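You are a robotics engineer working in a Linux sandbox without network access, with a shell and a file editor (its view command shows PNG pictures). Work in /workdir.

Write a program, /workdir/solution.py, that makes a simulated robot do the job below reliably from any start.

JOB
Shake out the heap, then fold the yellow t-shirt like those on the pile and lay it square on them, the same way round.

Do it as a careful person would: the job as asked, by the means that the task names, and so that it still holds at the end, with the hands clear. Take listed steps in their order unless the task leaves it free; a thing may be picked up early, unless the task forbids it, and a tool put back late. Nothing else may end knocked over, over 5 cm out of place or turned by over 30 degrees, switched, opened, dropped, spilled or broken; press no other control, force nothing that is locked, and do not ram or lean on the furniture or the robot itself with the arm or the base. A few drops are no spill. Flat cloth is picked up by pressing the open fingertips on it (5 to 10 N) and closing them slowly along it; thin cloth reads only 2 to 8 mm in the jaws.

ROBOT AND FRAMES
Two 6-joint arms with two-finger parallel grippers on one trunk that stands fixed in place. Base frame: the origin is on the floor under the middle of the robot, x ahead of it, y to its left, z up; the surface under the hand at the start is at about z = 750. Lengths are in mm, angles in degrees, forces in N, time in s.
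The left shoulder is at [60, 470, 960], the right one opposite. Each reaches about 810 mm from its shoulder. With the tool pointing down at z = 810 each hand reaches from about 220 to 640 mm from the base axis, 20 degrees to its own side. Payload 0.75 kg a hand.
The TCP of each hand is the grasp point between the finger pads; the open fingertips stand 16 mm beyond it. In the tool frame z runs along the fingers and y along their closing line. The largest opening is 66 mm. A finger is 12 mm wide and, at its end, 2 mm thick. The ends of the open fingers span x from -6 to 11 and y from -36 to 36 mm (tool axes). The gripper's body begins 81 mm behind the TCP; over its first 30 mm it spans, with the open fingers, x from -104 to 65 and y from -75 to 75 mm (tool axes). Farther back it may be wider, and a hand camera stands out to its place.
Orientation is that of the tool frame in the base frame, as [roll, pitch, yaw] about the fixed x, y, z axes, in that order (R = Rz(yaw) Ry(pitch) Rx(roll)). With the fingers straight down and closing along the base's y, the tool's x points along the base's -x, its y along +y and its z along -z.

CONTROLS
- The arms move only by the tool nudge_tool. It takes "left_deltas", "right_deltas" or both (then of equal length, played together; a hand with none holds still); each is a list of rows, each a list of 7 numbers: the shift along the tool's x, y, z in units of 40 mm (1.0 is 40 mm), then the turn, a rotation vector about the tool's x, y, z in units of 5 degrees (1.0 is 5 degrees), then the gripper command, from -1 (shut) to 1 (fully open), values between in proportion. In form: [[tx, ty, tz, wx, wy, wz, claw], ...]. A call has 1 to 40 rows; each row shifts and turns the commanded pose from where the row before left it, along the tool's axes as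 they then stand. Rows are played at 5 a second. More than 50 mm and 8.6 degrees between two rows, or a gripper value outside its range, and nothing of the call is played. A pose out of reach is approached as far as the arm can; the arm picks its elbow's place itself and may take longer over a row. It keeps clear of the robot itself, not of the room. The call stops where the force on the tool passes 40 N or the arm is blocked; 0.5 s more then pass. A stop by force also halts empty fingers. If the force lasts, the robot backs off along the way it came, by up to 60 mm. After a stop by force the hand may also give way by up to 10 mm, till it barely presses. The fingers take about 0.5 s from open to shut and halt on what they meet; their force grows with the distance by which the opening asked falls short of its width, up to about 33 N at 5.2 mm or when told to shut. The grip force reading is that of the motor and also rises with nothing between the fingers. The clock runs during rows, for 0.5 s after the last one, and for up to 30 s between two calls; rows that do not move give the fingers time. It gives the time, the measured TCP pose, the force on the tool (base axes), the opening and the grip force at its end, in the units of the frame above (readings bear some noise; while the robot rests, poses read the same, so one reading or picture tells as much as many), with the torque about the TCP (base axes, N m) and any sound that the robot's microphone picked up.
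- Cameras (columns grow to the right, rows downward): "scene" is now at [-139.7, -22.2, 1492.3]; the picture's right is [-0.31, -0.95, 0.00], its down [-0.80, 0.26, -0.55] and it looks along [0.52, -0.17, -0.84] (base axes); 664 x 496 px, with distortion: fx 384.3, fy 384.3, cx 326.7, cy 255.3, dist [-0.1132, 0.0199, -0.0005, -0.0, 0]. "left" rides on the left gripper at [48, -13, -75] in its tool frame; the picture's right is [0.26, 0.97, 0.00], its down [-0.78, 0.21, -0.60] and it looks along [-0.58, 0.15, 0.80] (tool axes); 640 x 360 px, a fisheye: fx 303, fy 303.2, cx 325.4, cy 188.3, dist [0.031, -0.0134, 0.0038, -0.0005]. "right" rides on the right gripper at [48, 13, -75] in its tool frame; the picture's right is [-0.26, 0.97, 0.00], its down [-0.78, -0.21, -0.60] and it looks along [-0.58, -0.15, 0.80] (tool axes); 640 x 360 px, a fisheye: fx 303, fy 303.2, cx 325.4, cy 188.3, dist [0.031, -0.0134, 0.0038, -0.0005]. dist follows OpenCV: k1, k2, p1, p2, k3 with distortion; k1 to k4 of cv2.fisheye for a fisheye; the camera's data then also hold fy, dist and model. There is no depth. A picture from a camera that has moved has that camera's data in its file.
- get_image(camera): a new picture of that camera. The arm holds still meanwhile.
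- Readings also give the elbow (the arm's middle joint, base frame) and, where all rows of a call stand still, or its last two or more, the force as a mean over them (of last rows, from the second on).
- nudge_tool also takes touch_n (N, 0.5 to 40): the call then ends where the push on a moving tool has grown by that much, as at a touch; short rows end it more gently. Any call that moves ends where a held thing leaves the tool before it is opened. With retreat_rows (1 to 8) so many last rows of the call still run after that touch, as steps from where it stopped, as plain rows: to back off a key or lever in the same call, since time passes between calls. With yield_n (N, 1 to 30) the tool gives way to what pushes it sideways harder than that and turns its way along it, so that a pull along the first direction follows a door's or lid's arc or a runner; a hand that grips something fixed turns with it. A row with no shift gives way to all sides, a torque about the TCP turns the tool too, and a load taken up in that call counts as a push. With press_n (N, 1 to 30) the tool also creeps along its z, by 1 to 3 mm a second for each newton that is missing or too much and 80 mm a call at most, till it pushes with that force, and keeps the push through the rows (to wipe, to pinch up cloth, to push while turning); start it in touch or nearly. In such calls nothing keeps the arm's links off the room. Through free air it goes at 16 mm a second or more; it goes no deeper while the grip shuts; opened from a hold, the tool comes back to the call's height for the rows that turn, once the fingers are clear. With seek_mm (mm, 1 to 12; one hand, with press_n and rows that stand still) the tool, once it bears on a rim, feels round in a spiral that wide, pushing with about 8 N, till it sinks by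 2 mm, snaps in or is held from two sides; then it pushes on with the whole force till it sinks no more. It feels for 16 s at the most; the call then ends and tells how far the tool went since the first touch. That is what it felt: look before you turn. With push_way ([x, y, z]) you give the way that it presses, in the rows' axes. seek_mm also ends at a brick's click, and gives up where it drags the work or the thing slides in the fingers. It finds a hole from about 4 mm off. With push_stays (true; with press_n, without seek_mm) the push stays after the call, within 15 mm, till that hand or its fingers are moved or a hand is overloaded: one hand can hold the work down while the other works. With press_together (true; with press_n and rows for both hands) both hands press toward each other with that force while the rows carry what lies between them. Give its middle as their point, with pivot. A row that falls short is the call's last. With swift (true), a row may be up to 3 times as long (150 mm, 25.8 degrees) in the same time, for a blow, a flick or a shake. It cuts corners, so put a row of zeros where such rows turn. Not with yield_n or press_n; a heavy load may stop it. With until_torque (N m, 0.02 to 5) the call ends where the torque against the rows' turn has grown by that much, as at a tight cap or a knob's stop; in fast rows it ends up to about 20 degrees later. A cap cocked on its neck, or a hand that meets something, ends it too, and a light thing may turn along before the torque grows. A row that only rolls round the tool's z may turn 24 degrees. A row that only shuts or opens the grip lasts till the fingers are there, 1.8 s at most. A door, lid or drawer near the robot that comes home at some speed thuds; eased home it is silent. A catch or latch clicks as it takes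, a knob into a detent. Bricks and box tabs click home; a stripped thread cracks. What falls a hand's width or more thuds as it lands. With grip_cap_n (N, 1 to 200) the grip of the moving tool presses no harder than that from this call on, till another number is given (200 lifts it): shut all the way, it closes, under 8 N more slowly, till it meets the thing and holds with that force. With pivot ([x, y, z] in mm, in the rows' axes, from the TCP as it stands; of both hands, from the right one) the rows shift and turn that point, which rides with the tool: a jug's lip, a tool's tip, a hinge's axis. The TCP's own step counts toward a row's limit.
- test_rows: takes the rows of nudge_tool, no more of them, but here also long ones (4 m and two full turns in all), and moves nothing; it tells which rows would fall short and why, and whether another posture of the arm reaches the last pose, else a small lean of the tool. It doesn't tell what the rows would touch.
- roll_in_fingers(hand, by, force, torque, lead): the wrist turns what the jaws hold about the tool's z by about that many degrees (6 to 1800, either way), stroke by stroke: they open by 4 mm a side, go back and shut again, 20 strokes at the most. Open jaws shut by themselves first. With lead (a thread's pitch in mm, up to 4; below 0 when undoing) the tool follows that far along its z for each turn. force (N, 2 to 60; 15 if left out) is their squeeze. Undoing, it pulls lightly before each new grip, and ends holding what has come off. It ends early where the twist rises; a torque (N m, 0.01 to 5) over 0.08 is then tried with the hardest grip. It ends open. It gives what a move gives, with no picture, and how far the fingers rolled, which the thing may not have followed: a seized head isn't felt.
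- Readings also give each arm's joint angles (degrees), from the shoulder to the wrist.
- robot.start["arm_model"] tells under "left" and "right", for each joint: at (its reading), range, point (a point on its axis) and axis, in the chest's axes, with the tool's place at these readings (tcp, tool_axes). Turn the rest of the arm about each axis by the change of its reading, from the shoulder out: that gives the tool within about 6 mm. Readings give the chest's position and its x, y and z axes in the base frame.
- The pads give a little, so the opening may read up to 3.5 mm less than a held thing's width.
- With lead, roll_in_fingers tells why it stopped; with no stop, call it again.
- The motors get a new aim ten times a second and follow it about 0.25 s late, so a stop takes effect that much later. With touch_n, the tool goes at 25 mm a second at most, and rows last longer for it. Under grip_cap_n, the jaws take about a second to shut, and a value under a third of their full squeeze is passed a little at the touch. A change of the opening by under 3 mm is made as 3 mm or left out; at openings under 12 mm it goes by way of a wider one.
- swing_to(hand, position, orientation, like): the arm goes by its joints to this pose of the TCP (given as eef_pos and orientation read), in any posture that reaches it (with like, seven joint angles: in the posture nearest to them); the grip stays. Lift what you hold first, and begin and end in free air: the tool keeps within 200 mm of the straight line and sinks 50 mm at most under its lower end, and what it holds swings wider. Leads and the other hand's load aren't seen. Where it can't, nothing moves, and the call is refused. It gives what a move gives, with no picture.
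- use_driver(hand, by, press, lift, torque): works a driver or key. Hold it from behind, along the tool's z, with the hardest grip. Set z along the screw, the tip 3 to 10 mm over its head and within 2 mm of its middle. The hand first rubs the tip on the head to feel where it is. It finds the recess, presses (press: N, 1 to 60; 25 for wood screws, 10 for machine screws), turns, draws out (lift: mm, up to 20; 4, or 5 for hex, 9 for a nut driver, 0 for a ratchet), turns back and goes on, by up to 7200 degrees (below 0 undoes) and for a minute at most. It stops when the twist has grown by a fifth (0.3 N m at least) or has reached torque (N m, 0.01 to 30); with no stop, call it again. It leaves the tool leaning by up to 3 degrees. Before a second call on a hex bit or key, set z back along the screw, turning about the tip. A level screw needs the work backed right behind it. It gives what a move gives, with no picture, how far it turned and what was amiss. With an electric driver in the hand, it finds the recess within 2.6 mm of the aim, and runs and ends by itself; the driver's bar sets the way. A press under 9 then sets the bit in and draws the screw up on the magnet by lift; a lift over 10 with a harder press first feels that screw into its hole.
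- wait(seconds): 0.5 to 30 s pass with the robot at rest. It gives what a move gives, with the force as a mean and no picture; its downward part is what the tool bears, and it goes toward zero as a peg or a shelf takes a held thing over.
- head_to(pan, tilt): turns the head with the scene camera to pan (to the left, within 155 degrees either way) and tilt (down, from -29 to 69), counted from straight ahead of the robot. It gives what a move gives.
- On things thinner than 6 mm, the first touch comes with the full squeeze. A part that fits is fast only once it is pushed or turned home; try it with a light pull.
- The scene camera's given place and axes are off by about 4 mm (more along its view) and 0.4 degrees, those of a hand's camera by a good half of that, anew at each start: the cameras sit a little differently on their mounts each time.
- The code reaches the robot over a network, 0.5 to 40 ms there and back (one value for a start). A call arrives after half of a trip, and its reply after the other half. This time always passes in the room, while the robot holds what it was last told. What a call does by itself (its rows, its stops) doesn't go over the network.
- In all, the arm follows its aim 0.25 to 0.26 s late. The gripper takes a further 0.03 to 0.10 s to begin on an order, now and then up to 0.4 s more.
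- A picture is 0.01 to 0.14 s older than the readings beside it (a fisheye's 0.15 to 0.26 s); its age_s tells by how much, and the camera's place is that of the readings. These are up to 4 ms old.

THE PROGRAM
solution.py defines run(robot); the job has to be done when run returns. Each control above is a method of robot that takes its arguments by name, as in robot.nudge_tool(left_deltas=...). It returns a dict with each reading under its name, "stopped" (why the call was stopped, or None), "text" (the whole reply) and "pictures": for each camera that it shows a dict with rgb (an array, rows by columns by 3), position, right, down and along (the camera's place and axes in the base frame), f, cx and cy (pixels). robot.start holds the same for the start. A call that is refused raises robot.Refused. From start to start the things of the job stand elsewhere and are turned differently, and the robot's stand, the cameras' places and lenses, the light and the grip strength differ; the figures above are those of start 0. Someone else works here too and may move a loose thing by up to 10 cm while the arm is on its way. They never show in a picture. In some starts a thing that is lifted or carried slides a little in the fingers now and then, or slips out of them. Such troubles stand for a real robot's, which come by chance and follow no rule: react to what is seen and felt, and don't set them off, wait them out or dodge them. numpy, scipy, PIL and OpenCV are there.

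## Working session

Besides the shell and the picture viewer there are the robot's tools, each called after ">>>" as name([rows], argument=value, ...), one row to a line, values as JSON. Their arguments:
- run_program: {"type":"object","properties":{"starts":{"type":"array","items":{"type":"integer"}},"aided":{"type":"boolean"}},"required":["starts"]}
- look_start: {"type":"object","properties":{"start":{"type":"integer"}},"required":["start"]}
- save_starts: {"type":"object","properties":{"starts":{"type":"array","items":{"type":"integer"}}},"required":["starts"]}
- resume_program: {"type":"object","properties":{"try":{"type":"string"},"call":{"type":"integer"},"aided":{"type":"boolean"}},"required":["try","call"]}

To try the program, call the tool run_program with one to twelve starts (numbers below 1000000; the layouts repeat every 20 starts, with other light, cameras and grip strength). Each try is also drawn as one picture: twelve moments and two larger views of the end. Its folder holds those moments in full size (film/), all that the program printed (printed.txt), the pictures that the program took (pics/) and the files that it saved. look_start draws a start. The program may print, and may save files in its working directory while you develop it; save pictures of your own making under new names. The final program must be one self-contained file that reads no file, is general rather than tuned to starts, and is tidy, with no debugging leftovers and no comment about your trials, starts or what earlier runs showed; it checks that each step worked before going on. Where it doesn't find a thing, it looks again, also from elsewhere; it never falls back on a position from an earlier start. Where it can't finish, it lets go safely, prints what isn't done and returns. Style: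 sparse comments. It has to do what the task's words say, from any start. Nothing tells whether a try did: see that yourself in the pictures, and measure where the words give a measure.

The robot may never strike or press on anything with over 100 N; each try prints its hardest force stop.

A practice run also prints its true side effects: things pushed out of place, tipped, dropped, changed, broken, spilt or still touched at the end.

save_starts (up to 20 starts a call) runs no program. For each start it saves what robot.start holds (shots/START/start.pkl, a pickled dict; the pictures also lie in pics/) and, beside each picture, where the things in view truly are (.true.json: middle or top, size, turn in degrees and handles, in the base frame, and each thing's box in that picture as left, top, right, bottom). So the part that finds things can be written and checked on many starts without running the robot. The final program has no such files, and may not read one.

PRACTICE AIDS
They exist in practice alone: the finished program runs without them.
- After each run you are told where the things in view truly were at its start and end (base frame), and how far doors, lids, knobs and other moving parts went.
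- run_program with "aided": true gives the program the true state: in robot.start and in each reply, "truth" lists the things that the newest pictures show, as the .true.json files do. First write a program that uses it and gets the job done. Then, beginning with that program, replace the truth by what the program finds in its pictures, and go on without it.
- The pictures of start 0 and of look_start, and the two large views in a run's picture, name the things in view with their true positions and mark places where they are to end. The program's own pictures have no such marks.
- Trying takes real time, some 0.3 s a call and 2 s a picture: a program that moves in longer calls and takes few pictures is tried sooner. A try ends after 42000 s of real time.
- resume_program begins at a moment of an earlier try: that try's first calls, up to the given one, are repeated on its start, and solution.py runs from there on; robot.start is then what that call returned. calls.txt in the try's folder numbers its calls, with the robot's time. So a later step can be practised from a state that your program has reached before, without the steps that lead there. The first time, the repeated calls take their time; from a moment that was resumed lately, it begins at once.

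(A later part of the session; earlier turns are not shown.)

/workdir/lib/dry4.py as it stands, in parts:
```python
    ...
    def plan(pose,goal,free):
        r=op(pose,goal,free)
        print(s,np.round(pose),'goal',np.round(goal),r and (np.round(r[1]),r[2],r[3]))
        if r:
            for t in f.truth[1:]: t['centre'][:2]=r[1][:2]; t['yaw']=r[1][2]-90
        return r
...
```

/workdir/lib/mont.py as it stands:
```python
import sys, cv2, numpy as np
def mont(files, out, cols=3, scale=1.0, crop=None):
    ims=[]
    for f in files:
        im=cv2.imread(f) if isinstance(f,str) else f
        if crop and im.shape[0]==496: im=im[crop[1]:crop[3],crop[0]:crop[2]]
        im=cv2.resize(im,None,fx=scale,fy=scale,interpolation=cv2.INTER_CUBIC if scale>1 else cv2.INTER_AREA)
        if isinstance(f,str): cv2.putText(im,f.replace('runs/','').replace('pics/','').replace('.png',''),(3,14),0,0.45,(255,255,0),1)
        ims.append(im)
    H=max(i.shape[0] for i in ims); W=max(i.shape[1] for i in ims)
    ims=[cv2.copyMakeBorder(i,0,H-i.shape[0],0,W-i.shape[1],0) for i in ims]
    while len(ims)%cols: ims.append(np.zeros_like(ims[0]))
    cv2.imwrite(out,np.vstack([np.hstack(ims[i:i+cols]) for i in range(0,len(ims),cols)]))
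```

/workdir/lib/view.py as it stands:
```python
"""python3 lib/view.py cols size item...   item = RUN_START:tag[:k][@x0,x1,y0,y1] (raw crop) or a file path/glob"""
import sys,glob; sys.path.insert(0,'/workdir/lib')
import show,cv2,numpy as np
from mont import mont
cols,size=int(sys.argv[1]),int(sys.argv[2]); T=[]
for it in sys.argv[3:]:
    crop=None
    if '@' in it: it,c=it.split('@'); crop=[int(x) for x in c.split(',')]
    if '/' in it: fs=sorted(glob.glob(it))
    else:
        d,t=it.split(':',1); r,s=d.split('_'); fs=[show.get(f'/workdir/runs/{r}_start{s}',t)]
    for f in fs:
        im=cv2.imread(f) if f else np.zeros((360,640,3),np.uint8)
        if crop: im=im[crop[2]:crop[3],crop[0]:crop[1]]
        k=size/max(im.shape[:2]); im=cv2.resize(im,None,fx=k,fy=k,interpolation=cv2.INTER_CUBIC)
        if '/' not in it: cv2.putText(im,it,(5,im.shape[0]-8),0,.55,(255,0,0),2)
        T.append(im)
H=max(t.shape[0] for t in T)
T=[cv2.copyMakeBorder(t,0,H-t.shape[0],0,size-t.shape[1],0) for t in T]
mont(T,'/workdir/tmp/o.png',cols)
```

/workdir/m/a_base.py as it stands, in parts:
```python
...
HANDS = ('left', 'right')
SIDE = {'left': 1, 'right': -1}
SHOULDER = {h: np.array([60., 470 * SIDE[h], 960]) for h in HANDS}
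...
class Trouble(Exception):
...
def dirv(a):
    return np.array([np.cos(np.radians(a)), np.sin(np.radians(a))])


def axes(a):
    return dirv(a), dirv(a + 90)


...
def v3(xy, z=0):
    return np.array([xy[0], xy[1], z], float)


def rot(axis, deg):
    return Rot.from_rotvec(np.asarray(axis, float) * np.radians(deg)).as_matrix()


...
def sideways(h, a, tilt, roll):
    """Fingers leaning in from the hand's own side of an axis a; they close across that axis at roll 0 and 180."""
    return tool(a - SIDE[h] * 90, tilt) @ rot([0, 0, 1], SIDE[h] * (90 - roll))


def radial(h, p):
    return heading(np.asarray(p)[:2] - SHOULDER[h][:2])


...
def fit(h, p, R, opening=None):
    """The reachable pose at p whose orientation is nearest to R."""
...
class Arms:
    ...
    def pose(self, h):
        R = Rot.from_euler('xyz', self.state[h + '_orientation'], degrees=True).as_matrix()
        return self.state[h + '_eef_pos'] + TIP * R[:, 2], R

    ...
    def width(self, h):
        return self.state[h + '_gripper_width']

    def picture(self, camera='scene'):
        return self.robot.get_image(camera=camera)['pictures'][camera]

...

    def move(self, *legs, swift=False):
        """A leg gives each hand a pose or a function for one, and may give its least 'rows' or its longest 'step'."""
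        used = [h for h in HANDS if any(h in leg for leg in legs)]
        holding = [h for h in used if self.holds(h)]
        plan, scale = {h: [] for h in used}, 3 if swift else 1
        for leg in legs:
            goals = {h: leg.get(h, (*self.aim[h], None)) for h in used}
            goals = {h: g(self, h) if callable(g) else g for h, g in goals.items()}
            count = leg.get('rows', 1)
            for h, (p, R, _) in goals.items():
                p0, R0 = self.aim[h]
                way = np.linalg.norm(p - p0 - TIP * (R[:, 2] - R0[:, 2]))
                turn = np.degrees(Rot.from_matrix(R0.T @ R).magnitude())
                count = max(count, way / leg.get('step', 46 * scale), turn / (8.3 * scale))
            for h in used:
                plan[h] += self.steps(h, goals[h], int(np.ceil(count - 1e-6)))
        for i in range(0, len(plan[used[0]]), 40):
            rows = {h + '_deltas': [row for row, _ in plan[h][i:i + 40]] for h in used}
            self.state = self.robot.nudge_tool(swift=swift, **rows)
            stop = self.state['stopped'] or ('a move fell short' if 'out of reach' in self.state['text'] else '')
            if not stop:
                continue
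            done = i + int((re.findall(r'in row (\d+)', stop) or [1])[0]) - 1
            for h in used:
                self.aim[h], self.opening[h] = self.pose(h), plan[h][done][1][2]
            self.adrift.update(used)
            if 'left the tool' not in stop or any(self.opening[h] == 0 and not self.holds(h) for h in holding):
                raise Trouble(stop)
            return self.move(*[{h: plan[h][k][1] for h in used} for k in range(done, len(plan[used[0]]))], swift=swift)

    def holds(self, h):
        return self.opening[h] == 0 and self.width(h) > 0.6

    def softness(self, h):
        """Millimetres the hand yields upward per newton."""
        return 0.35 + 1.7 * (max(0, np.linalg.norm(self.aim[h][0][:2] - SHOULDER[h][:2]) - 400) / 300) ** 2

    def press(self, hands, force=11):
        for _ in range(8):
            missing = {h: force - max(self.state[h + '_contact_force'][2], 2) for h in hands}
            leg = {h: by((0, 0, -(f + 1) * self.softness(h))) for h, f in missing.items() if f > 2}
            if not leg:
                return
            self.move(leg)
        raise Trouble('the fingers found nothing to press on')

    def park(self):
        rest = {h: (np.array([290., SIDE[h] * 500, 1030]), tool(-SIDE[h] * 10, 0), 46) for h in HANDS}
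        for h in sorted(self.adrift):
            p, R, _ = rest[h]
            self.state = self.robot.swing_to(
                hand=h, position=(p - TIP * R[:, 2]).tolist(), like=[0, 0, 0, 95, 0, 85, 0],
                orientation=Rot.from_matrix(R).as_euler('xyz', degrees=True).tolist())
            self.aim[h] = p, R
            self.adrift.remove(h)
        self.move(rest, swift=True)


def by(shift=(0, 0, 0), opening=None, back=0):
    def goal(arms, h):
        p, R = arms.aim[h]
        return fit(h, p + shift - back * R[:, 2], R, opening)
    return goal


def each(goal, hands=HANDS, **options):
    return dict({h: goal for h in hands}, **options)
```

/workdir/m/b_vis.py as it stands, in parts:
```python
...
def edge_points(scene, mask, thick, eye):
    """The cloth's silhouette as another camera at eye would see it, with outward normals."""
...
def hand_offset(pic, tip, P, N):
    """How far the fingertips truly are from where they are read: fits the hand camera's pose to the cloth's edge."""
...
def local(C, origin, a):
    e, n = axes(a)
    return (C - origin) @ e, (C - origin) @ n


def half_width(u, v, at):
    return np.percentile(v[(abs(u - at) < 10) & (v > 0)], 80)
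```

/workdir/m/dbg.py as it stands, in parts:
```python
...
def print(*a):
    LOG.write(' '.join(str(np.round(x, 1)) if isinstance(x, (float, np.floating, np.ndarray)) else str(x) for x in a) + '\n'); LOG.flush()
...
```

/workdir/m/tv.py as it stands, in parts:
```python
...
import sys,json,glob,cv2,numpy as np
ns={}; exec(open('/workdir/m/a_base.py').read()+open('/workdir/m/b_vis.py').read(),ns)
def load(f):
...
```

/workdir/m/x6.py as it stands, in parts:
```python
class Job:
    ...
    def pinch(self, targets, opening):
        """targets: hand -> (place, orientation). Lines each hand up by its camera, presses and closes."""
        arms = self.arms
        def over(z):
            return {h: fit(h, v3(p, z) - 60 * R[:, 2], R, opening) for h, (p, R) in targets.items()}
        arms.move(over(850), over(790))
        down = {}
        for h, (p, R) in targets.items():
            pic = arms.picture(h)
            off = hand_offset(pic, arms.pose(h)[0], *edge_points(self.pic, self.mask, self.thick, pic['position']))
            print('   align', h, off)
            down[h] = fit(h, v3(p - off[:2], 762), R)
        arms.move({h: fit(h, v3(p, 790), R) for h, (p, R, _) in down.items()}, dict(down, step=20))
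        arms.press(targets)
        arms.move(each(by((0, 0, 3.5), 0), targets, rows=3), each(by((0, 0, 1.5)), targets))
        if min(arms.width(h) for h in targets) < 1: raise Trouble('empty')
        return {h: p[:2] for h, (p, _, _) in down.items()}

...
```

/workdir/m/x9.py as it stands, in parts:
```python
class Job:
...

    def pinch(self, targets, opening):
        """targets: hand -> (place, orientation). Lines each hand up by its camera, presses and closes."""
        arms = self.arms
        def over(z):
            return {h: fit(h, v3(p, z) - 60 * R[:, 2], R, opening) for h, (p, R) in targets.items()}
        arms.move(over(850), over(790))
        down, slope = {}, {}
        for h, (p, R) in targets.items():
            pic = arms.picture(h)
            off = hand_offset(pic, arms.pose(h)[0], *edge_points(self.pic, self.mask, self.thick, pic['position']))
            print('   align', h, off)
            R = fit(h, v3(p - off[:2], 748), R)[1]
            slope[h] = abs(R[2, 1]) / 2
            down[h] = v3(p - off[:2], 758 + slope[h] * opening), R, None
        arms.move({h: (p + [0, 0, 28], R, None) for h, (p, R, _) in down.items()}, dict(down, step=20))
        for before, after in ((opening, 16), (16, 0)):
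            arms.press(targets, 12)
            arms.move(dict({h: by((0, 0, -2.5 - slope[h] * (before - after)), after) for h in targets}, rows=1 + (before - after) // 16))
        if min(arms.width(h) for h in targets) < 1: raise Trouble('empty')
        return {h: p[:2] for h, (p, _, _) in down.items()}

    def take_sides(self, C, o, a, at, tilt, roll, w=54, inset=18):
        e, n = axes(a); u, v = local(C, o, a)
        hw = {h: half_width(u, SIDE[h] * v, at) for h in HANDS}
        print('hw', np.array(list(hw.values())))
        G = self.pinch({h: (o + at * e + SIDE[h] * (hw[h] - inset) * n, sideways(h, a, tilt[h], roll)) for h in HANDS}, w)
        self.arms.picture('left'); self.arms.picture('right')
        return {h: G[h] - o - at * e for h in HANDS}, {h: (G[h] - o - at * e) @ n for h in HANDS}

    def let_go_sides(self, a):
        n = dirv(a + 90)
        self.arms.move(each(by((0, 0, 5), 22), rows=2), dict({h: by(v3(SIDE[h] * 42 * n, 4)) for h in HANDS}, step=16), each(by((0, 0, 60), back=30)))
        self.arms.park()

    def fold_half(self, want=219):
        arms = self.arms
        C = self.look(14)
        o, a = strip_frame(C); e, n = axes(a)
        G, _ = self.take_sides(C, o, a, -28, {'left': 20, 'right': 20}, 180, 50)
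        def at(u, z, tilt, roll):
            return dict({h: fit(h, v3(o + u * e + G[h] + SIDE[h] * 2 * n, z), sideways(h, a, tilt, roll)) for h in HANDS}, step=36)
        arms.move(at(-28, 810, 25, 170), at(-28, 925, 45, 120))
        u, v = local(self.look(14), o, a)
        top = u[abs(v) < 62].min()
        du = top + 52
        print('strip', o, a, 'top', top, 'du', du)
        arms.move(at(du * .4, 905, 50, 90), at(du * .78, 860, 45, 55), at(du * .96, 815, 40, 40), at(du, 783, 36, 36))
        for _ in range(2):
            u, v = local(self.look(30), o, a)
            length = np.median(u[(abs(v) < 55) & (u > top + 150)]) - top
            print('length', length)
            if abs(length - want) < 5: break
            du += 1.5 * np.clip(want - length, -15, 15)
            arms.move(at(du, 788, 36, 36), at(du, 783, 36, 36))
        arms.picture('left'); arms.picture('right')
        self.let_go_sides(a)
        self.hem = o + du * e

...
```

View /workdir/tmp/o.png

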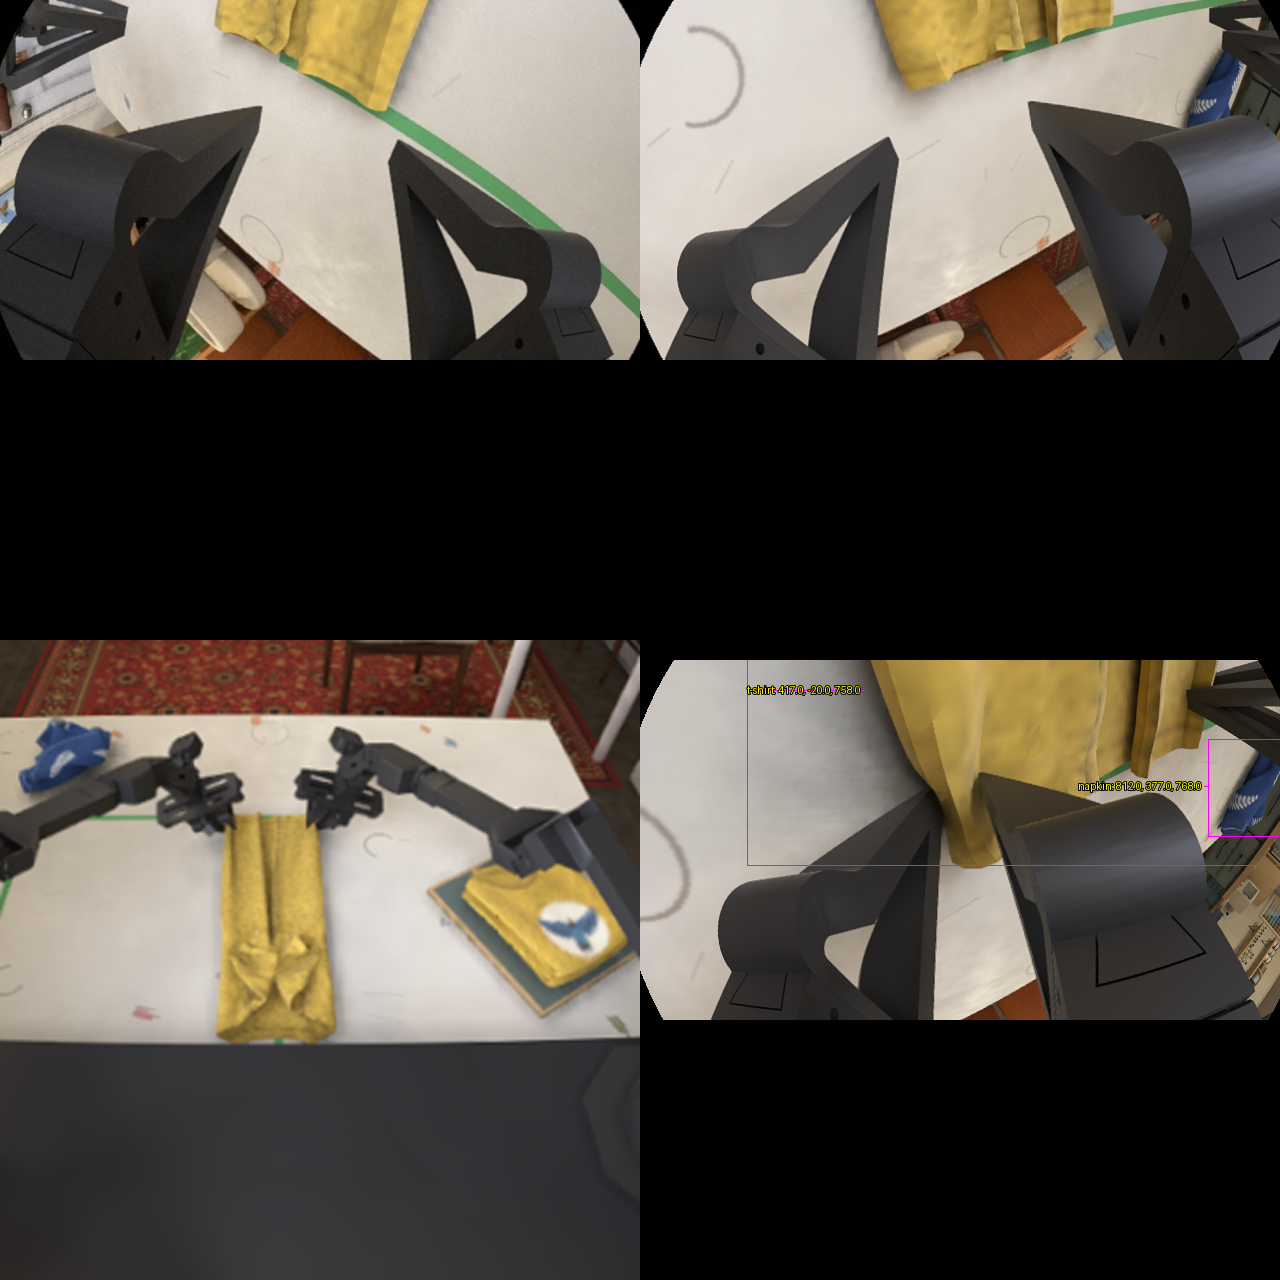

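```bash
cd /workdir; python3 - <<'E'
s=open('m/a_base.py').read()
i=s.index('    def softness'); j=s.index('    def park')
new='''    def softness(self, h):
        """Millimetres the hand yields upward per newton."""
        return 0.35 + 1.0 * (max(0, np.linalg.norm(self.aim[h][0][:2] - SHOULDER[h][:2]) - 400) / 300) ** 2

    def press(self, hands, force=10):
        for _ in range(10):
            missing = {h: force - max(self.state[h + '_contact_force'][2], 2) for h in hands}
            down = {h: v3(-0.25 * dirv(radial(h, self.aim[h][0])), -1) for h in hands}
            leg = {h: by(down[h] * (f + 1) * self.softness(h)) for h, f in missing.items() if f > 2}
            if not leg:
                return
            self.move(leg, touching=True)
        raise Trouble('the fingers found nothing to press on')

'''
s=s[:i]+new+s[j:]
s=s.replace("def move(self, *legs, swift=False):","def move(self, *legs, swift=False, touching=False):")
s=s.replace("            if 'left the tool' not in stop","            if touching and 'force' in stop:\n                return\n            if 'left the tool' not in stop")
s=s.replace("range(done, len(plan[used[0]]))], swift=swift)","range(done, len(plan[used[0]]))],\n                             swift=swift, touching=touching)")
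open('m/a_base.py','w').write(s)
s=open('m/x9.py').read()
s=s.replace("arms.press(targets, 12)","arms.press(targets)").replace("-2.5 - slope[h] * (before - after)), after) for h in targets}, rows=1 + (before - after) // 16))","-2 - slope[h] * (before - after)), after) for h in targets}, rows=1 + (before - after) // 16), touching=True)")
s=s.replace("        if min(arms.width(h) for h in targets) < 1","        arms.move(each(by((0, 0, 2), 0), targets))\n        if min(arms.width(h) for h in targets) < 1")
s=s.replace("dict(down, step=20))","dict(down, step=20), touching=True)")
open('m/x9.py','w').write(s)
E
cat m/a_base.py m/b_vis.py m/c_push.py m/dbg.py m/x9.py > solution.py; python3 m/dry9.py 650 -10 0 3; rm -f log.txt
```

```text
['pinch:547', 'take_sides:556'] {'left low': (2, 2)}
['pinch:547', 'take_sides:556'] {'left low': (8, 1)}
['pinch:548', 'take_sides:556'] {'left low': (6, 0)}
  stroke right 14 [ 419. -434.   29.] -> [ 346. -247.] -6
3 time 67
```

>>> resume_program(try="008_start3", call=39, aided=true)

```text
start 3: the program crashed; ended at 117 s after 46 calls; force stops 0; side effects: pile board was pushed out of place; bird shirt is still touched; picture: runs/021_start3/film.png
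truly, at the start (base frame, mm): t-shirt middle [410.0, -9.0, 780.0], its own corners (two of the hem, then the upper outer ends) [[392.0, -28.0, 762.0], [416.0, -27.0, 751.0], [502.0, -63.0, 751.0], [343.0, 70.0, 766.0]], the middle of its top edge [448.0, 31.0, 752.0], 21% lying open; folded t-shirt middle [420.0, -435.0, 793.0], turned -60.0 degrees; folded t-shirt middle [420.0, -437.0, 772.0], turned -62.0 degrees; shirt board middle [419.0, -434.0, 756.0], turned -61.0 degrees
truly, at the end (base frame, mm): t-shirt middle [385.0, -19.0, 764.0], its own corners (two of the hem, then the upper outer ends) [[297.0, 14.0, 759.0], [312.0, -87.0, 753.0], [397.0, -87.0, 763.0], [394.0, 55.0, 770.0]], the middle of its top edge [278.0, -21.0, 752.0], 26% lying open; folded t-shirt middle [374.0, -249.0, 772.0], turned -87.0 degrees; shirt board middle [370.0, -251.0, 756.0], turned -86.0 degrees; folded t-shirt middle [370.0, -253.0, 793.0], turned -85.0 degrees
Traceback (most recent call last):
  File "solution.py", line 619, in run
    job.turn_over()
    ~~~~~~~~~~~~~^^
  File "solution.py", line 597, in turn_over
    _, V = self.take_sides(C, c, a, grip, {'left': 24, 'right': 19}, 0)
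           ~~~~~~~~~~~~~~~^^^^^^^^^^^^^^^^^^^^^^^^^^^^^^^^^^^^^^^^^^^^^
  File "solution.py", line 556, in take_sides
    G = self.pinch({h: (o + at * e + SIDE[h] * (hw[h] - inset) * n, sideways(h, a, tilt[h], roll)) for h in HANDS}, w)
  File "solution.py", line 549, in pinch
    if min(arms.width(h) for h in targets) < 1: raise Trouble('empty')
                                                ^^^^^^^^^^^^^^^^^^^^^^
<run_path>.Trouble: empty
```

```bash
cd /workdir; cat runs/021_start3/log.txt | grep -v get_image | tail -n +8 | grep -v "stroke\|park" | cut -c1-150; ls runs/021_start3/pics | grep png | tr '\n' ' '
```

```text
    T [[640, 2, 769], [636, -33, 767], [343, -88, 769], [344, 46, 774]] [223.0, -19.0, 752.0] 0.5 789.0
hw [81.  83.1]
#5 nudge_tool pinch<take_sides<fold_half dt 7 09:18 clock 75.5 stop None
    l [614, 73, 831] lag [-8, 1, -15] F [-17, 9, 2] w 48.8 q [28, 60, 18]
    r [621, -99, 831] lag [-4, -2, -15] F [-16, -10, 1] w 48.8 q [14, 62, 22]
   align left [ 8.2  4.   0.9 -0.5 -2.2  2.3]
   align right [ 6.5  4.6  1.9  4.4 -1.8 -0.3]
#8 nudge_tool pinch<take_sides<fold_half dt 6 09:18 clock 77.0 stop None
    l [608, 49, 762] lag [-6, 0, -7] F [-10, 6, 8] w 48.8 q [17, 46, 22]
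    r [615, -82, 761] lag [-2, -1, -6] F [6, 3, 8] w 48.8 q [14, 53, 22]
#9 nudge_tool pinch<take_sides<fold_half dt 20 09:18 clock 78.6 stop None
    l [610, 48, 754] lag [-4, 0, -5] F [-5, 2, 9] w 16.3 q [18, 45, 22]
    r [616, -83, 755] lag [-2, -2, -4] F [5, 2, 10] w 15.5 q [15, 52, 21]
#10 nudge_tool pinch<take_sides<fold_half dt 15 09:18 clock 79.5 stop None
    l [612, 48, 752] lag [-2, 0, -2] F [-7, 6, 6] w 3.3 q [18, 44, 22]
    r [616, -79, 754] lag [-1, 1, 0] F [-9, -4, 8] w 3.7 q [15, 52, 21]
#11 nudge_tool pinch<take_sides<fold_half dt 10 09:19 clock 80.2 stop None
    l [611, 48, 752] lag [-3, 0, -4] F [-3, 2, 5] w 3.3 q [18, 44, 22]
    r [616, -79, 754] lag [-1, 2, -2] F [10, 6, 7] w 3.7 q [15, 51, 21]
#14 nudge_tool fold_half dt 35 09:19 clock 82.6 stop None
    l [607, 50, 897] lag [-7, 0, -28] F [2, -1, -1] w 3.3 q [52, 64, -51]
    r [608, -83, 889] lag [-9, 0, -36] F [2, 2, -4] w 3.3 q [40, 66, -50]
    T [[632, 22, 906], [594, -42, 896], [406, -81, 769], [406, 57, 774]] [283.0, -16.0, 752.0] 0.4 926.0
strip [651.1 -10.5] 0.9 top -376.1 du -324.1
#16 nudge_tool fold_half dt 59 09:20 clock 85.7 stop None
    l [316, 50, 780] lag [-2, 5, -3] F [0, 0, 2] w 3.3 q [67, 24, -153]
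    r [321, -89, 782] lag [-1, -2, -1] F [2, 0, 2] w 3.3 q [70, 27, -162]
    T [[302, 22, 761], [319, -82, 764], [403, -84, 763], [402, 59, 771]] [283.0, -16.0, 752.0] 0.3 804.0
length 226.5
#18 nudge_tool fold_half dt 19 09:21 clock 86.7 stop None
    l [306, 50, 774] lag [-1, 5, -9] F [2, -3, 0] w 3.3 q [68, 23, -154]
    r [309, -92, 774] lag [-1, -5, -9] F [4, 4, -2] w 3.3 q [72, 26, -164]
    T [[299, 24, 760], [311, -82, 759], [395, -85, 763], [396, 58, 771]] [279.0, -14.0, 752.0] 0.3 796.0
length 216.5
#22 nudge_tool let_go_sides<fold_half dt 24 09:21 clock 88.7 stop None
    l [300, 105, 863] lag [-6, 0, -14] F [5, -5, -3] w 21.8 q [51, 32, -139]
    r [305, -150, 868] lag [-7, -2, -8] F [3, 3, -3] w 21.5 q [53, 39, -147]
    l [291, 502, 1025] lag [1, 2, -5] F [-5, 0, -4] w 45.9 q [0, 87, -19]
    r [288, -496, 1023] lag [-2, 4, -7] F [-4, 0, -4] w 46.2 q [0, 87, -18]
    T [[299, 23, 759], [311, -82, 760], [396, -85, 763], [397, 58, 771]] [279.0, -14.0, 752.0] 0.3 789.0
    T [[299, 23, 759], [311, -82, 760], [396, -85, 763], [397, 58, 771]] [279.0, -14.0, 752.0] 0.3 789.0
board [ 419. -434.   29.] goal [ 355. -255.    8.]
    r [453, -589, 761] lag [-5, -2, -1] F [1, 0, 2] w 65.9 q [10, 61, 34]
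    r [452, -588, 757] lag [-5, -2, -2] F [2, 0, 4] w 65.9 q [10, 60, 34]
    r [452, -588, 755] lag [-5, -2, -2] F [1, -1, 2] w 65.9 q [10, 60, 34]
    r [452, -588, 751] lag [-4, -2, -3] F [0, 0, 2] w 65.9 q [10, 59, 34]
    r [452, -588, 751] lag [-3, -3, -1] F [4, -3, 8] w 65.9 q [10, 59, 34]
    r [336, -387, 751] lag [0, -6, -5] F [5, -4, 0] w 65.9 q [28, 31, 66]
    r [335, -383, 751] lag [0, -7, -5] F [5, -5, 0] w 65.9 q [28, 30, 67]
    r [333, -421, 918] lag [-7, 0, -12] F [0, 0, -4] w 65.9 q [15, 67, 76]
    l [292, 503, 1026] lag [2, 3, -4] F [-2, 0, -1] w 45.9 q [0, 88, -19]
    r [287, -500, 1022] lag [-3, 0, -8] F [1, 1, -4] w 45.5 q [0, 88, -18]
    T [[299, 23, 759], [311, -82, 760], [396, -85, 763], [397, 58, 771]] [279.0, -14.0, 752.0] 0.3 789.0
board [ 370. -251.    4.] goal [ 355. -255.    8.]
    T [[299, 23, 759], [311, -82, 760], [396, -85, 763], [397, 58, 771]] [279.0, -14.0, 752.0] 0.3 789.0
packet [386.3 -12.4] 2.2 top -115.5 end 109.0 grip -68.7
hw [96.6 97.4]
#37 nudge_tool pinch<take_sides<turn_over dt 9 09:22 clock 110.4 stop None
    l [314, 91, 841] lag [0, 3, -4] F [1, -1, 3] w 54.8 q [25, 35, -147]
    r [321, -118, 841] lag [-1, -4, -5] F [1, 0, 3] w 54.8 q [20, 42, -148]
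   align left [ 0.3 -2.1  0.7 -2.7 -0.4  0.3]
   align right [ 1.2 -0.8  0.6  2.7 -0.5 -0.3]
#40 nudge_tool pinch<take_sides<turn_over dt 7 09:22 clock 111.8 stop None
    l [311, 73, 761] lag [-3, 7, -8] F [-1, 3, 3] w 54.8 q [33, 26, -155]
    r [314, -100, 763] lag [-6, -6, -4] F [-4, -5, 8] w 54.0 q [25, 31, -153]
#41 nudge_tool press<pinch<take_sides dt 11 09:22 clock 112.5 stop None
    l [312, 73, 760] lag [-2, 6, -6] F [-2, 4, 9] w 55.1 q [34, 26, -155]
    r [314, -99, 762] lag [-6, -5, -3] F [-3, -4, 6] w 54.0 q [25, 31, -153]
#42 nudge_tool press<pinch<take_sides dt 14 09:23 clock 113.2 stop None
    r [314, -99, 762] lag [-5, -4, -2] F [-3, -3, 7] w 54.0 q [26, 30, -153]
#43 nudge_tool press<pinch<take_sides dt 11 09:23 clock 113.9 stop None
    l [312, 73, 760] lag [-2, 6, -4] F [-2, 4, 10] w 55.1 q [34, 26, -156]
    r [314, -98, 761] lag [-5, -4, -1] F [-5, -4, 9] w 54.0 q [26, 30, -154]
#44 nudge_tool pinch<take_sides<turn_over dt 23 09:23 clock 115.2 stop None
    l [311, 73, 752] lag [-3, 6, -2] F [-4, 7, 14] w 17.0 q [36, 25, -158]
    r [315, -96, 754] lag [-4, -1, 0] F [-2, -2, 11] w 16.3 q [28, 29, -156]
#45 nudge_tool pinch<take_sides<turn_over dt 33 09:24 clock 116.7 stop None
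    l [313, 70, 749] lag [-1, 3, 0] F [-5, 6, 12] w 0.0 q [37, 24, -158]
    r [317, -89, 755] lag [-2, 5, 6] F [-1, 1, 15] w 5.2 q [28, 28, -156]
#46 nudge_tool pinch<take_sides<turn_over dt 15 09:24 clock 117.4 stop None
    l [313, 70, 749] lag [-1, 3, -2] F [-4, 6, 8] w 0.0 q [37, 24, -158]
    r [316, -89, 755] lag [-2, 5, 4] F [-2, -1, 12] w 5.2 q [28, 28, -156]
055_scene.png 057_left.png 058_right.png 064_left.png 065_right.png 067_scene.png 069_scene.png 071_scene.png 072_left.png 073_right.png 076_scene.png 077_scene.png 089_scene.png 090_scene.png 092_left.png 093_right.png 
```

```bash
cd /workdir; P=runs/021_start3/pics; python3 lib/view.py 2 640 "$P/067_scene.png@230,430,130,380" "$P/090_scene.png@260,460,230,370" $P/072_left.png $P/073_right.png $P/092_left.png $P/093_right.png 'runs/021_start3/film/11_*@200,480,200,380' 'runs/021_start3/film.png@640,1280,600,1000'
```

```text
(no output)
```

View /workdir/tmp/o.png

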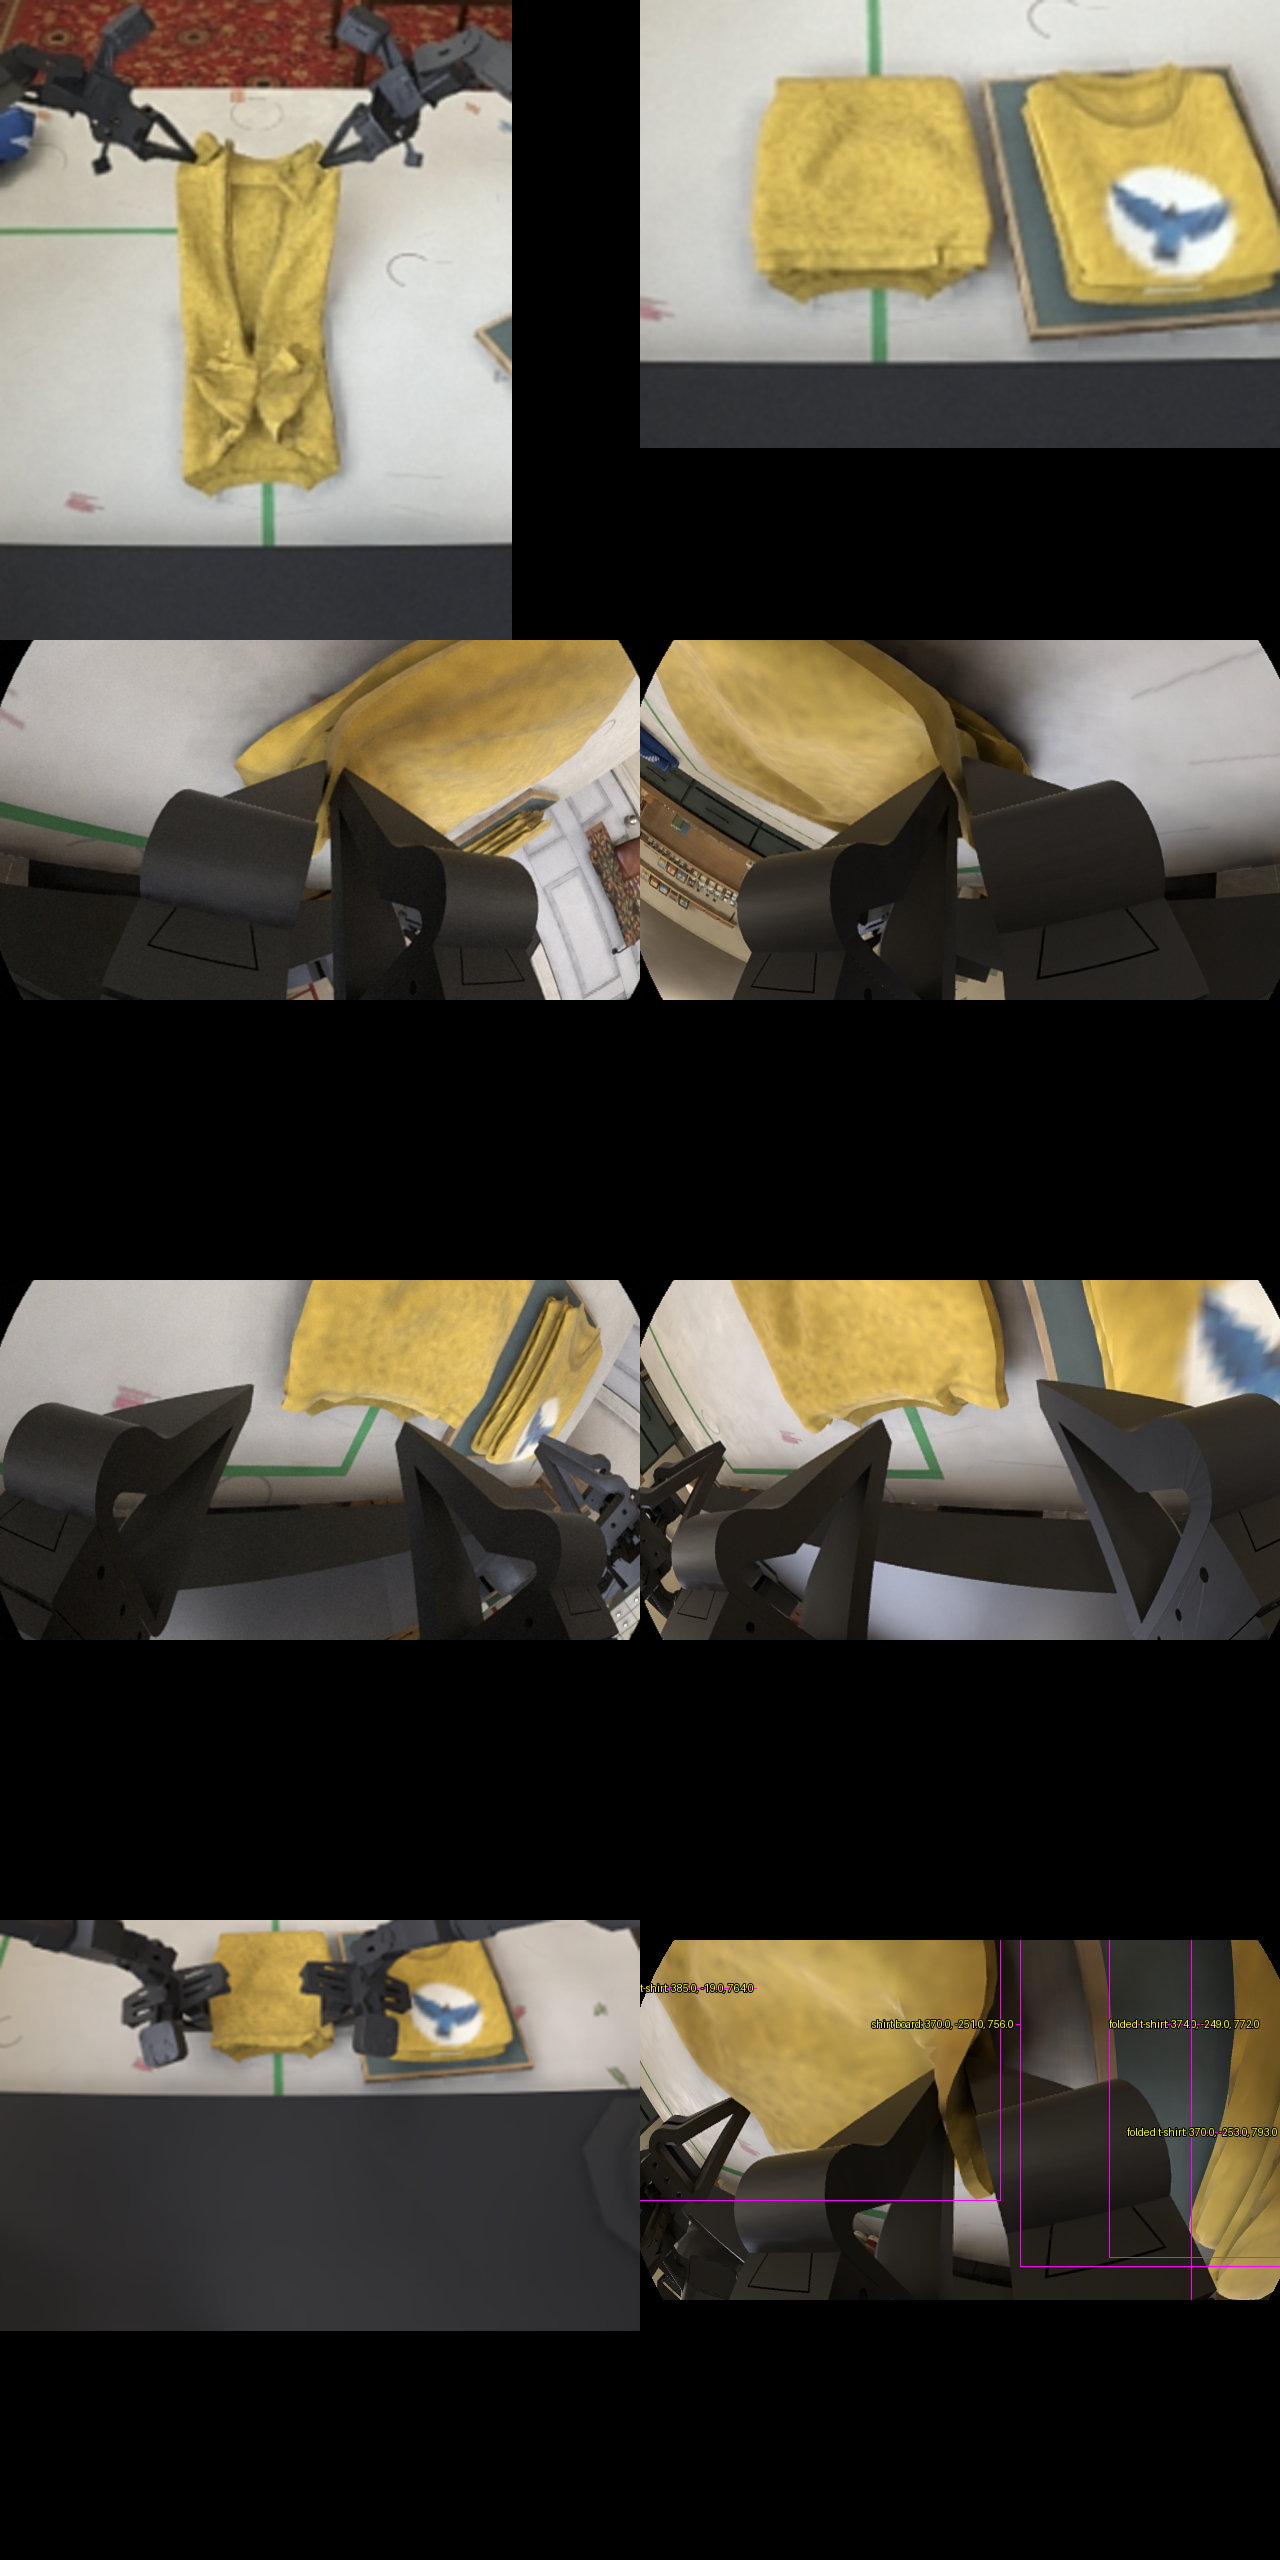

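```bash
cd /workdir; python3 - <<'E'
s=open('m/x9.py').read()
i=s.index('    def pinch'); j=s.index('    def let_go_sides')
new='''    def line_up(self, targets, opening):
        """Hovers over the targets (hand: place, orientation) and corrects them by the hands' cameras."""
        arms = self.arms
        def over(z):
            return {h: fit(h, v3(p, z) - 60 * R[:, 2], R, opening) for h, (p, R) in targets.items()}
        arms.move(over(850), over(790))
        fixed = {}
        for h, (p, R) in targets.items():
            pic = arms.picture(h)
            off = hand_offset(pic, arms.pose(h)[0], *edge_points(self.pic, self.mask, self.thick, pic['position']))
            print('   align', h, off)
            fixed[h] = p - off[:2], rot(off[3:] * [1, 1, 0], -1) @ R
        return fixed

    def pinch(self, targets, opening):
        arms = self.arms
        down, slope = {}, {}
        for h, (p, R) in targets.items():
            R = fit(h, v3(p, 748), R)[1]
            slope[h] = abs(R[2, 1]) / 2 + .02
            down[h] = v3(p, 760 + slope[h] * opening), R, opening
        arms.move({h: (p + [0, 0, 28], R, w) for h, (p, R, w) in down.items()}, dict(down, step=20), touching=True)
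        for before, after in ((opening, 16), (16, 0)):
            arms.press(targets)
            closing = {h: by((0, 0, -2 - slope[h] * (before - after)), after) for h in targets}
            arms.move(dict(closing, rows=1 + (before - after) // 16), touching=True)
        arms.move(each(by((0, 0, 2), 0), targets))
        return [h for h in targets if not arms.holds(h)]

    def take_sides(self, o, a, at, V, roll, w):
        e, n = axes(a)
        print('V', np.array(list(V.values())))
        T = self.line_up({h: (o + at * e + SIDE[h] * V[h] * n, sideways(h, a, 15, roll)) for h in HANDS}, w)
        todo = HANDS
        for _ in range(3):
            todo = self.pinch({h: T[h] for h in todo}, w)
            if not todo:
                break
            self.arms.move(each(by((0, 0, 8), 20), todo), each(by((0, 0, 30), w), todo))
            T.update({h: (T[h][0] - SIDE[h] * 7 * n, T[h][1]) for h in todo})
        else:
            raise Trouble('empty')
        self.arms.picture('left'); self.arms.picture('right')
        return {h: T[h][0] - o - at * e for h in HANDS}, {h: (T[h][0] - o) @ n for h in HANDS}

'''
s=s[:i]+new+s[j:]
s=s.replace("        G, _ = self.take_sides(C, o, a, -28, {'left': 20, 'right': 20}, 180, 50)","        u, v = local(C, o, a)\n        self.shoulder = {h: half_width(u, SIDE[h] * v, -385) for h in HANDS}\n        G, _ = self.take_sides(o, a, -28, {h: half_width(u, SIDE[h] * v, -28) - 18 for h in HANDS}, 180, 50)")
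s=s.replace("        _, V = self.take_sides(C, c, a, grip, {'left': 24, 'right': 19}, 0)","        hw = {h: half_width(u, SIDE[h] * v, grip) for h in HANDS}\n        _, V = self.take_sides(c, a, grip, {h: min(hw[h] - 24, self.shoulder[h] - 14) for h in HANDS}, 0, 64)")
s=s.replace("+ SIDE[h] * 2 * n, z)","+ SIDE[h] * 0 * n, z)")
open('m/x9.py','w').write(s)
E
cat m/a_base.py m/b_vis.py m/c_push.py m/dbg.py m/x9.py > solution.py; python3 m/dry9.py 650 -10 0 3; rm -f log.txt
```

```text
['pinch:555', 'take_sides:565'] {'left low': (4, 1)}
['pinch:556', 'take_sides:565'] {'left low': (2, 0)}
  stroke right 14 [ 419. -434.   29.] -> [ 346. -247.] -6
['pinch:551', 'take_sides:565'] {'hands': (-31, 1)}
['press:185', 'pinch:553'] {'hands': (-33, 0)}
['press:185', 'pinch:553'] {'hands': (-35, 0)}
['press:185', 'pinch:553'] {'hands': (-36, 0)}
['press:185', 'pinch:553'] {'hands': (-38, 0)}
['pinch:555', 'take_sides:565'] {'hands': (-38, 0)}
['pinch:555', 'take_sides:565'] {'hands': (-38, 0)}
['pinch:556', 'take_sides:565'] {'hands': (-38, 0)}
3 time 68
```

>>> resume_program(try="008_start3", call=39, aided=true)

```text
start 3: the program ran to its end; ended at 157 s after 83 calls; force stops 0; side effects: pile board was pushed out of place; picture: runs/022_start3/film.png
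truly, at the start (base frame, mm): t-shirt middle [410.0, -9.0, 780.0], its own corners (two of the hem, then the upper outer ends) [[392.0, -28.0, 762.0], [416.0, -27.0, 751.0], [502.0, -63.0, 751.0], [343.0, 70.0, 766.0]], the middle of its top edge [448.0, 31.0, 752.0], 21% lying open; folded t-shirt middle [420.0, -435.0, 793.0], turned -60.0 degrees; folded t-shirt middle [420.0, -437.0, 772.0], turned -62.0 degrees; shirt board middle [419.0, -434.0, 756.0], turned -61.0 degrees
truly, at the end (base frame, mm): t-shirt middle [348.0, -269.0, 825.0], its own corners (two of the hem, then the upper outer ends) [[416.0, -219.0, 814.0], [406.0, -303.0, 816.0], [344.0, -325.0, 837.0], [334.0, -191.0, 835.0]], the middle of its top edge [424.0, -261.0, 813.0], 20% lying open; folded t-shirt middle [342.0, -259.0, 793.0], turned -90.0 degrees; folded t-shirt middle [343.0, -259.0, 772.0], turned -92.0 degrees; shirt board middle [341.0, -258.0, 756.0], turned -91.0 degrees
```

```bash
cd /workdir; cat runs/022_start3/log.txt | grep -v get_image | tail -n +8 | grep -v "stroke\|park" | cut -c1-150 | grep -A200 "^packet" | head -80; P=runs/022_start3/pics; ls $P | grep png | tr '\n' ' '; S=($(ls $P/*_scene.png | tail -5)); python3 lib/view.py 3 426 "${S[0]}@260,460,230,370" "${S[1]}@240,440,150,370" "${S[2]}@300,520,200,380" "${S[3]}@300,520,200,380" "${S[4]}@330,500,220,370" "$(ls $P/*_left.png | tail -1)" "$(ls $P/*_right.png | tail -1)" "$(ls $P/*_left.png | tail -4|head -1)" "$(ls $P/*_right.png | tail -3|head -1)"
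```

```text
packet [382.  -18.8] 2.3 top -119.1 end 112.9 grip -58.6
V [64.5 63.3]
#47 nudge_tool line_up<take_sides<turn_over dt 9 09:34 clock 123.6 stop None
    l [320, 64, 845] lag [0, 5, -3] F [1, -1, 2] w 61.8 q [11, 48, -130]
    r [328, -102, 843] lag [1, -2, -5] F [1, 0, 3] w 64.4 q [13, 47, -141]
   align left [-2.7 -0.1  0.8 -2.   0.3 -0.7]
   align right [-3.2  4.4  1.1  3.2  2.  -0.5]
#50 nudge_tool pinch<take_sides<turn_over dt 8 09:34 clock 125.0 stop None
    l [319, 50, 764] lag [-4, 7, -5] F [-4, 4, 2] w 61.8 q [10, 41, -129]
    r [326, -96, 760] lag [-3, -7, -8] F [-5, -5, 3] w 64.4 q [10, 38, -138]
#51 nudge_tool press<pinch<take_sides dt 13 09:34 clock 125.7 stop None
    l [320, 49, 759] lag [-3, 5, -5] F [-2, 2, 4] w 61.8 q [10, 40, -130]
    r [327, -95, 759] lag [-2, -5, -5] F [-2, -3, 3] w 64.4 q [10, 37, -138]
#52 nudge_tool press<pinch<take_sides dt 12 09:34 clock 126.4 stop None
    l [320, 48, 757] lag [-2, 3, -4] F [1, -1, 4] w 61.8 q [10, 39, -130]
    r [327, -94, 757] lag [-1, -4, -5] F [-2, -2, 5] w 64.4 q [10, 37, -138]
#53 nudge_tool press<pinch<take_sides dt 12 09:34 clock 127.1 stop None
    l [320, 48, 756] lag [-2, 2, -2] F [1, -1, 6] w 61.8 q [10, 39, -130]
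    r [327, -94, 757] lag [-1, -3, -2] F [1, 0, 10] w 64.8 q [10, 37, -138]
#54 nudge_tool press<pinch<take_sides dt 13 09:35 clock 127.9 stop None
    l [321, 48, 756] lag [-1, 2, 0] F [2, -1, 10] w 61.8 q [10, 39, -130]
#55 nudge_tool pinch<take_sides<turn_over dt 49 09:35 clock 129.9 stop stopped in row 4 (left hand): the held thing left the tool; the commanded pose 
    TEXT stopped in row 4 (left hand): the held thing left the tool; the commanded pose is now the measured one
    l [323, 42, 754] lag [1, -4, 7] F [1, -1, 2] w 14.4 q [11, 37, -130]
    r [328, -85, 755] lag [0, 5, 4] F [0, -1, 3] w 15.2 q [11, 34, -139]
#56 nudge_tool pinch<take_sides<turn_over dt 19 09:36 clock 130.8 stop None
    l [323, 41, 754] lag [1, -6, 7] F [-3, 3, 7] w 14.4 q [11, 37, -130]
    r [328, -86, 755] lag [0, 5, 4] F [-2, 0, 3] w 15.2 q [11, 34, -139]
#57 nudge_tool press<pinch<take_sides dt 17 09:36 clock 131.5 stop None
    l [323, 41, 754] lag [1, -6, 10] F [-2, -1, 7] w 14.4 q [11, 37, -130]
    r [328, -85, 756] lag [1, 6, 8] F [0, 3, 5] w 15.2 q [11, 34, -139]
#58 nudge_tool press<pinch<take_sides dt 19 09:36 clock 132.2 stop None
    l [323, 40, 754] lag [2, -7, 11] F [-1, -1, 7] w 14.4 q [11, 36, -130]
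    r [328, -85, 755] lag [1, 7, 10] F [0, 1, 8] w 15.2 q [11, 34, -140]
#59 nudge_tool press<pinch<take_sides dt 20 09:37 clock 132.9 stop None
    l [323, 40, 754] lag [2, -8, 12] F [-2, 1, 10] w 14.4 q [11, 36, -130]
    r [328, -85, 755] lag [1, 7, 11] F [-1, 1, 9] w 15.2 q [11, 34, -140]
#60 nudge_tool pinch<take_sides<turn_over dt 41 09:37 clock 134.3 stop None
    l [323, 36, 754] lag [2, -12, 17] F [-1, 0, 13] w 8.1 q [12, 36, -131]
    r [329, -82, 755] lag [2, 10, 14] F [-4, -3, 15] w 8.1 q [12, 33, -140]
#61 nudge_tool pinch<take_sides<turn_over dt 19 09:38 clock 135.1 stop None
    l [323, 36, 754] lag [2, -11, 15] F [-2, -2, 10] w 8.1 q [12, 36, -131]
    r [329, -82, 755] lag [2, 10, 13] F [-4, -2, 11] w 8.1 q [12, 33, -140]
#64 nudge_tool turn_over dt 92 09:39 clock 138.8 stop None
    l [429, 43, 997] lag [-11, -8, -10] F [0, -7, -6] w 6.3 q [72, 51, -97]
    r [432, -77, 996] lag [-15, 10, -11] F [-1, 6, -4] w 7.4 q [70, 60, -101]
    T [[435, 27, 1022], [430, -56, 998], [434, -95, 946], [438, 56, 938]] [383.0, -20.0, 1033.0] 0.1 1054.0
#66 nudge_tool turn_over dt 57 09:40 clock 141.8 stop None
    l [226, -198, 979] lag [-9, -5, 4] F [1, -8, 3] w 6.3 q [58, 20, -66]
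    r [228, -324, 979] lag [-7, 7, 4] F [2, 8, 2] w 7.4 q [59, 85, -131]
    T [[231, -215, 1007], [229, -300, 982], [230, -338, 928], [234, -187, 921]] [181.0, -265.0, 1017.0] 0.1 1038.0
#69 nudge_tool turn_over dt 63 09:41 clock 145.1 stop None
    l [383, -200, 826] lag [-12, -8, 6] F [0, -6, 3] w 5.9 q [48, 38, 27]
    r [387, -322, 824] lag [-7, 9, 4] F [-6, 4, 3] w 7.4 q [64, 60, -52]
    T [[412, -212, 830], [398, -301, 825], [340, -324, 833], [330, -191, 836]] [431.0, -264.0, 839.0] 0.2 872.0
#73 nudge_tool let_go_sides<turn_over dt 34 09:42 clock 147.1 stop None
    l [395, -128, 892] lag [0, -2, -15] F [8, -10, -3] w 22.2 q [55, 38, 16]
    r [391, -390, 904] lag [-4, 6, -4] F [0, 1, -4] w 21.8 q [51, 75, -41]
    l [291, 498, 1026] lag [-103, 625, 119] F [5, 0, 3] w 22.2 q [0, 87, -18]
    r [288, -500, 1023] lag [-107, -104, 114] F [0, -2, -2] w 21.8 q [0, 88, -18]
    l [289, 500, 1026] lag [-1, 0, -4] F [3, 0, 2] w 46.2 q [0, 88, -18]
    r [288, -501, 1023] lag [-2, -1, -7] F [-1, -1, -3] w 45.9 q [0, 88, -18]
    T [[416, -219, 814], [406, -303, 816], [344, -325, 837], [334, -191, 835]] [424.0, -261.0, 813.0] 0.2 863.0
#78 nudge_tool turn_over dt 2 09:42 clock 153.4 stop None
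    l [333, -127, 890] lag [-8, 3, -10] F [-7, 14, -2] w 65.9 q [0, 54, 1]
    l [287, 497, 1025] lag [-3, -3, -5] F [0, 1, -3] w 45.9 q [0, 88, -17]
    r [288, -501, 1024] lag [-2, -1, -6] F [-1, -2, -2] w 45.9 q [0, 88, -18]
#81 nudge_tool turn_over dt 2 09:42 clock 156.2 stop None
    r [341, -392, 900] lag [0, -2, 0] F [1, -1, 3] w 65.9 q [0, 26, 0]
    l [286, 498, 1027] lag [-4, -2, -3] F [0, -2, -4] w 45.9 q [0, 88, -17]
    r [287, -496, 1028] lag [-3, 4, -2] F [-5, 2, -4] w 45.5 q [0, 88, -17]
055_scene.png 057_left.png 058_right.png 065_left.png 066_right.png 069_scene.png 071_scene.png 073_scene.png 075_left.png 076_right.png 079_scene.png 080_scene.png 092_scene.png 101_scene.png 102_scene.png 104_left.png 105_right.png 120_left.png 121_right.png 123_scene.png 125_scene.png 126_left.png 128_scene.png 129_left.png 130_right.png 135_scene.png 137_left.png 140_right.png 
```

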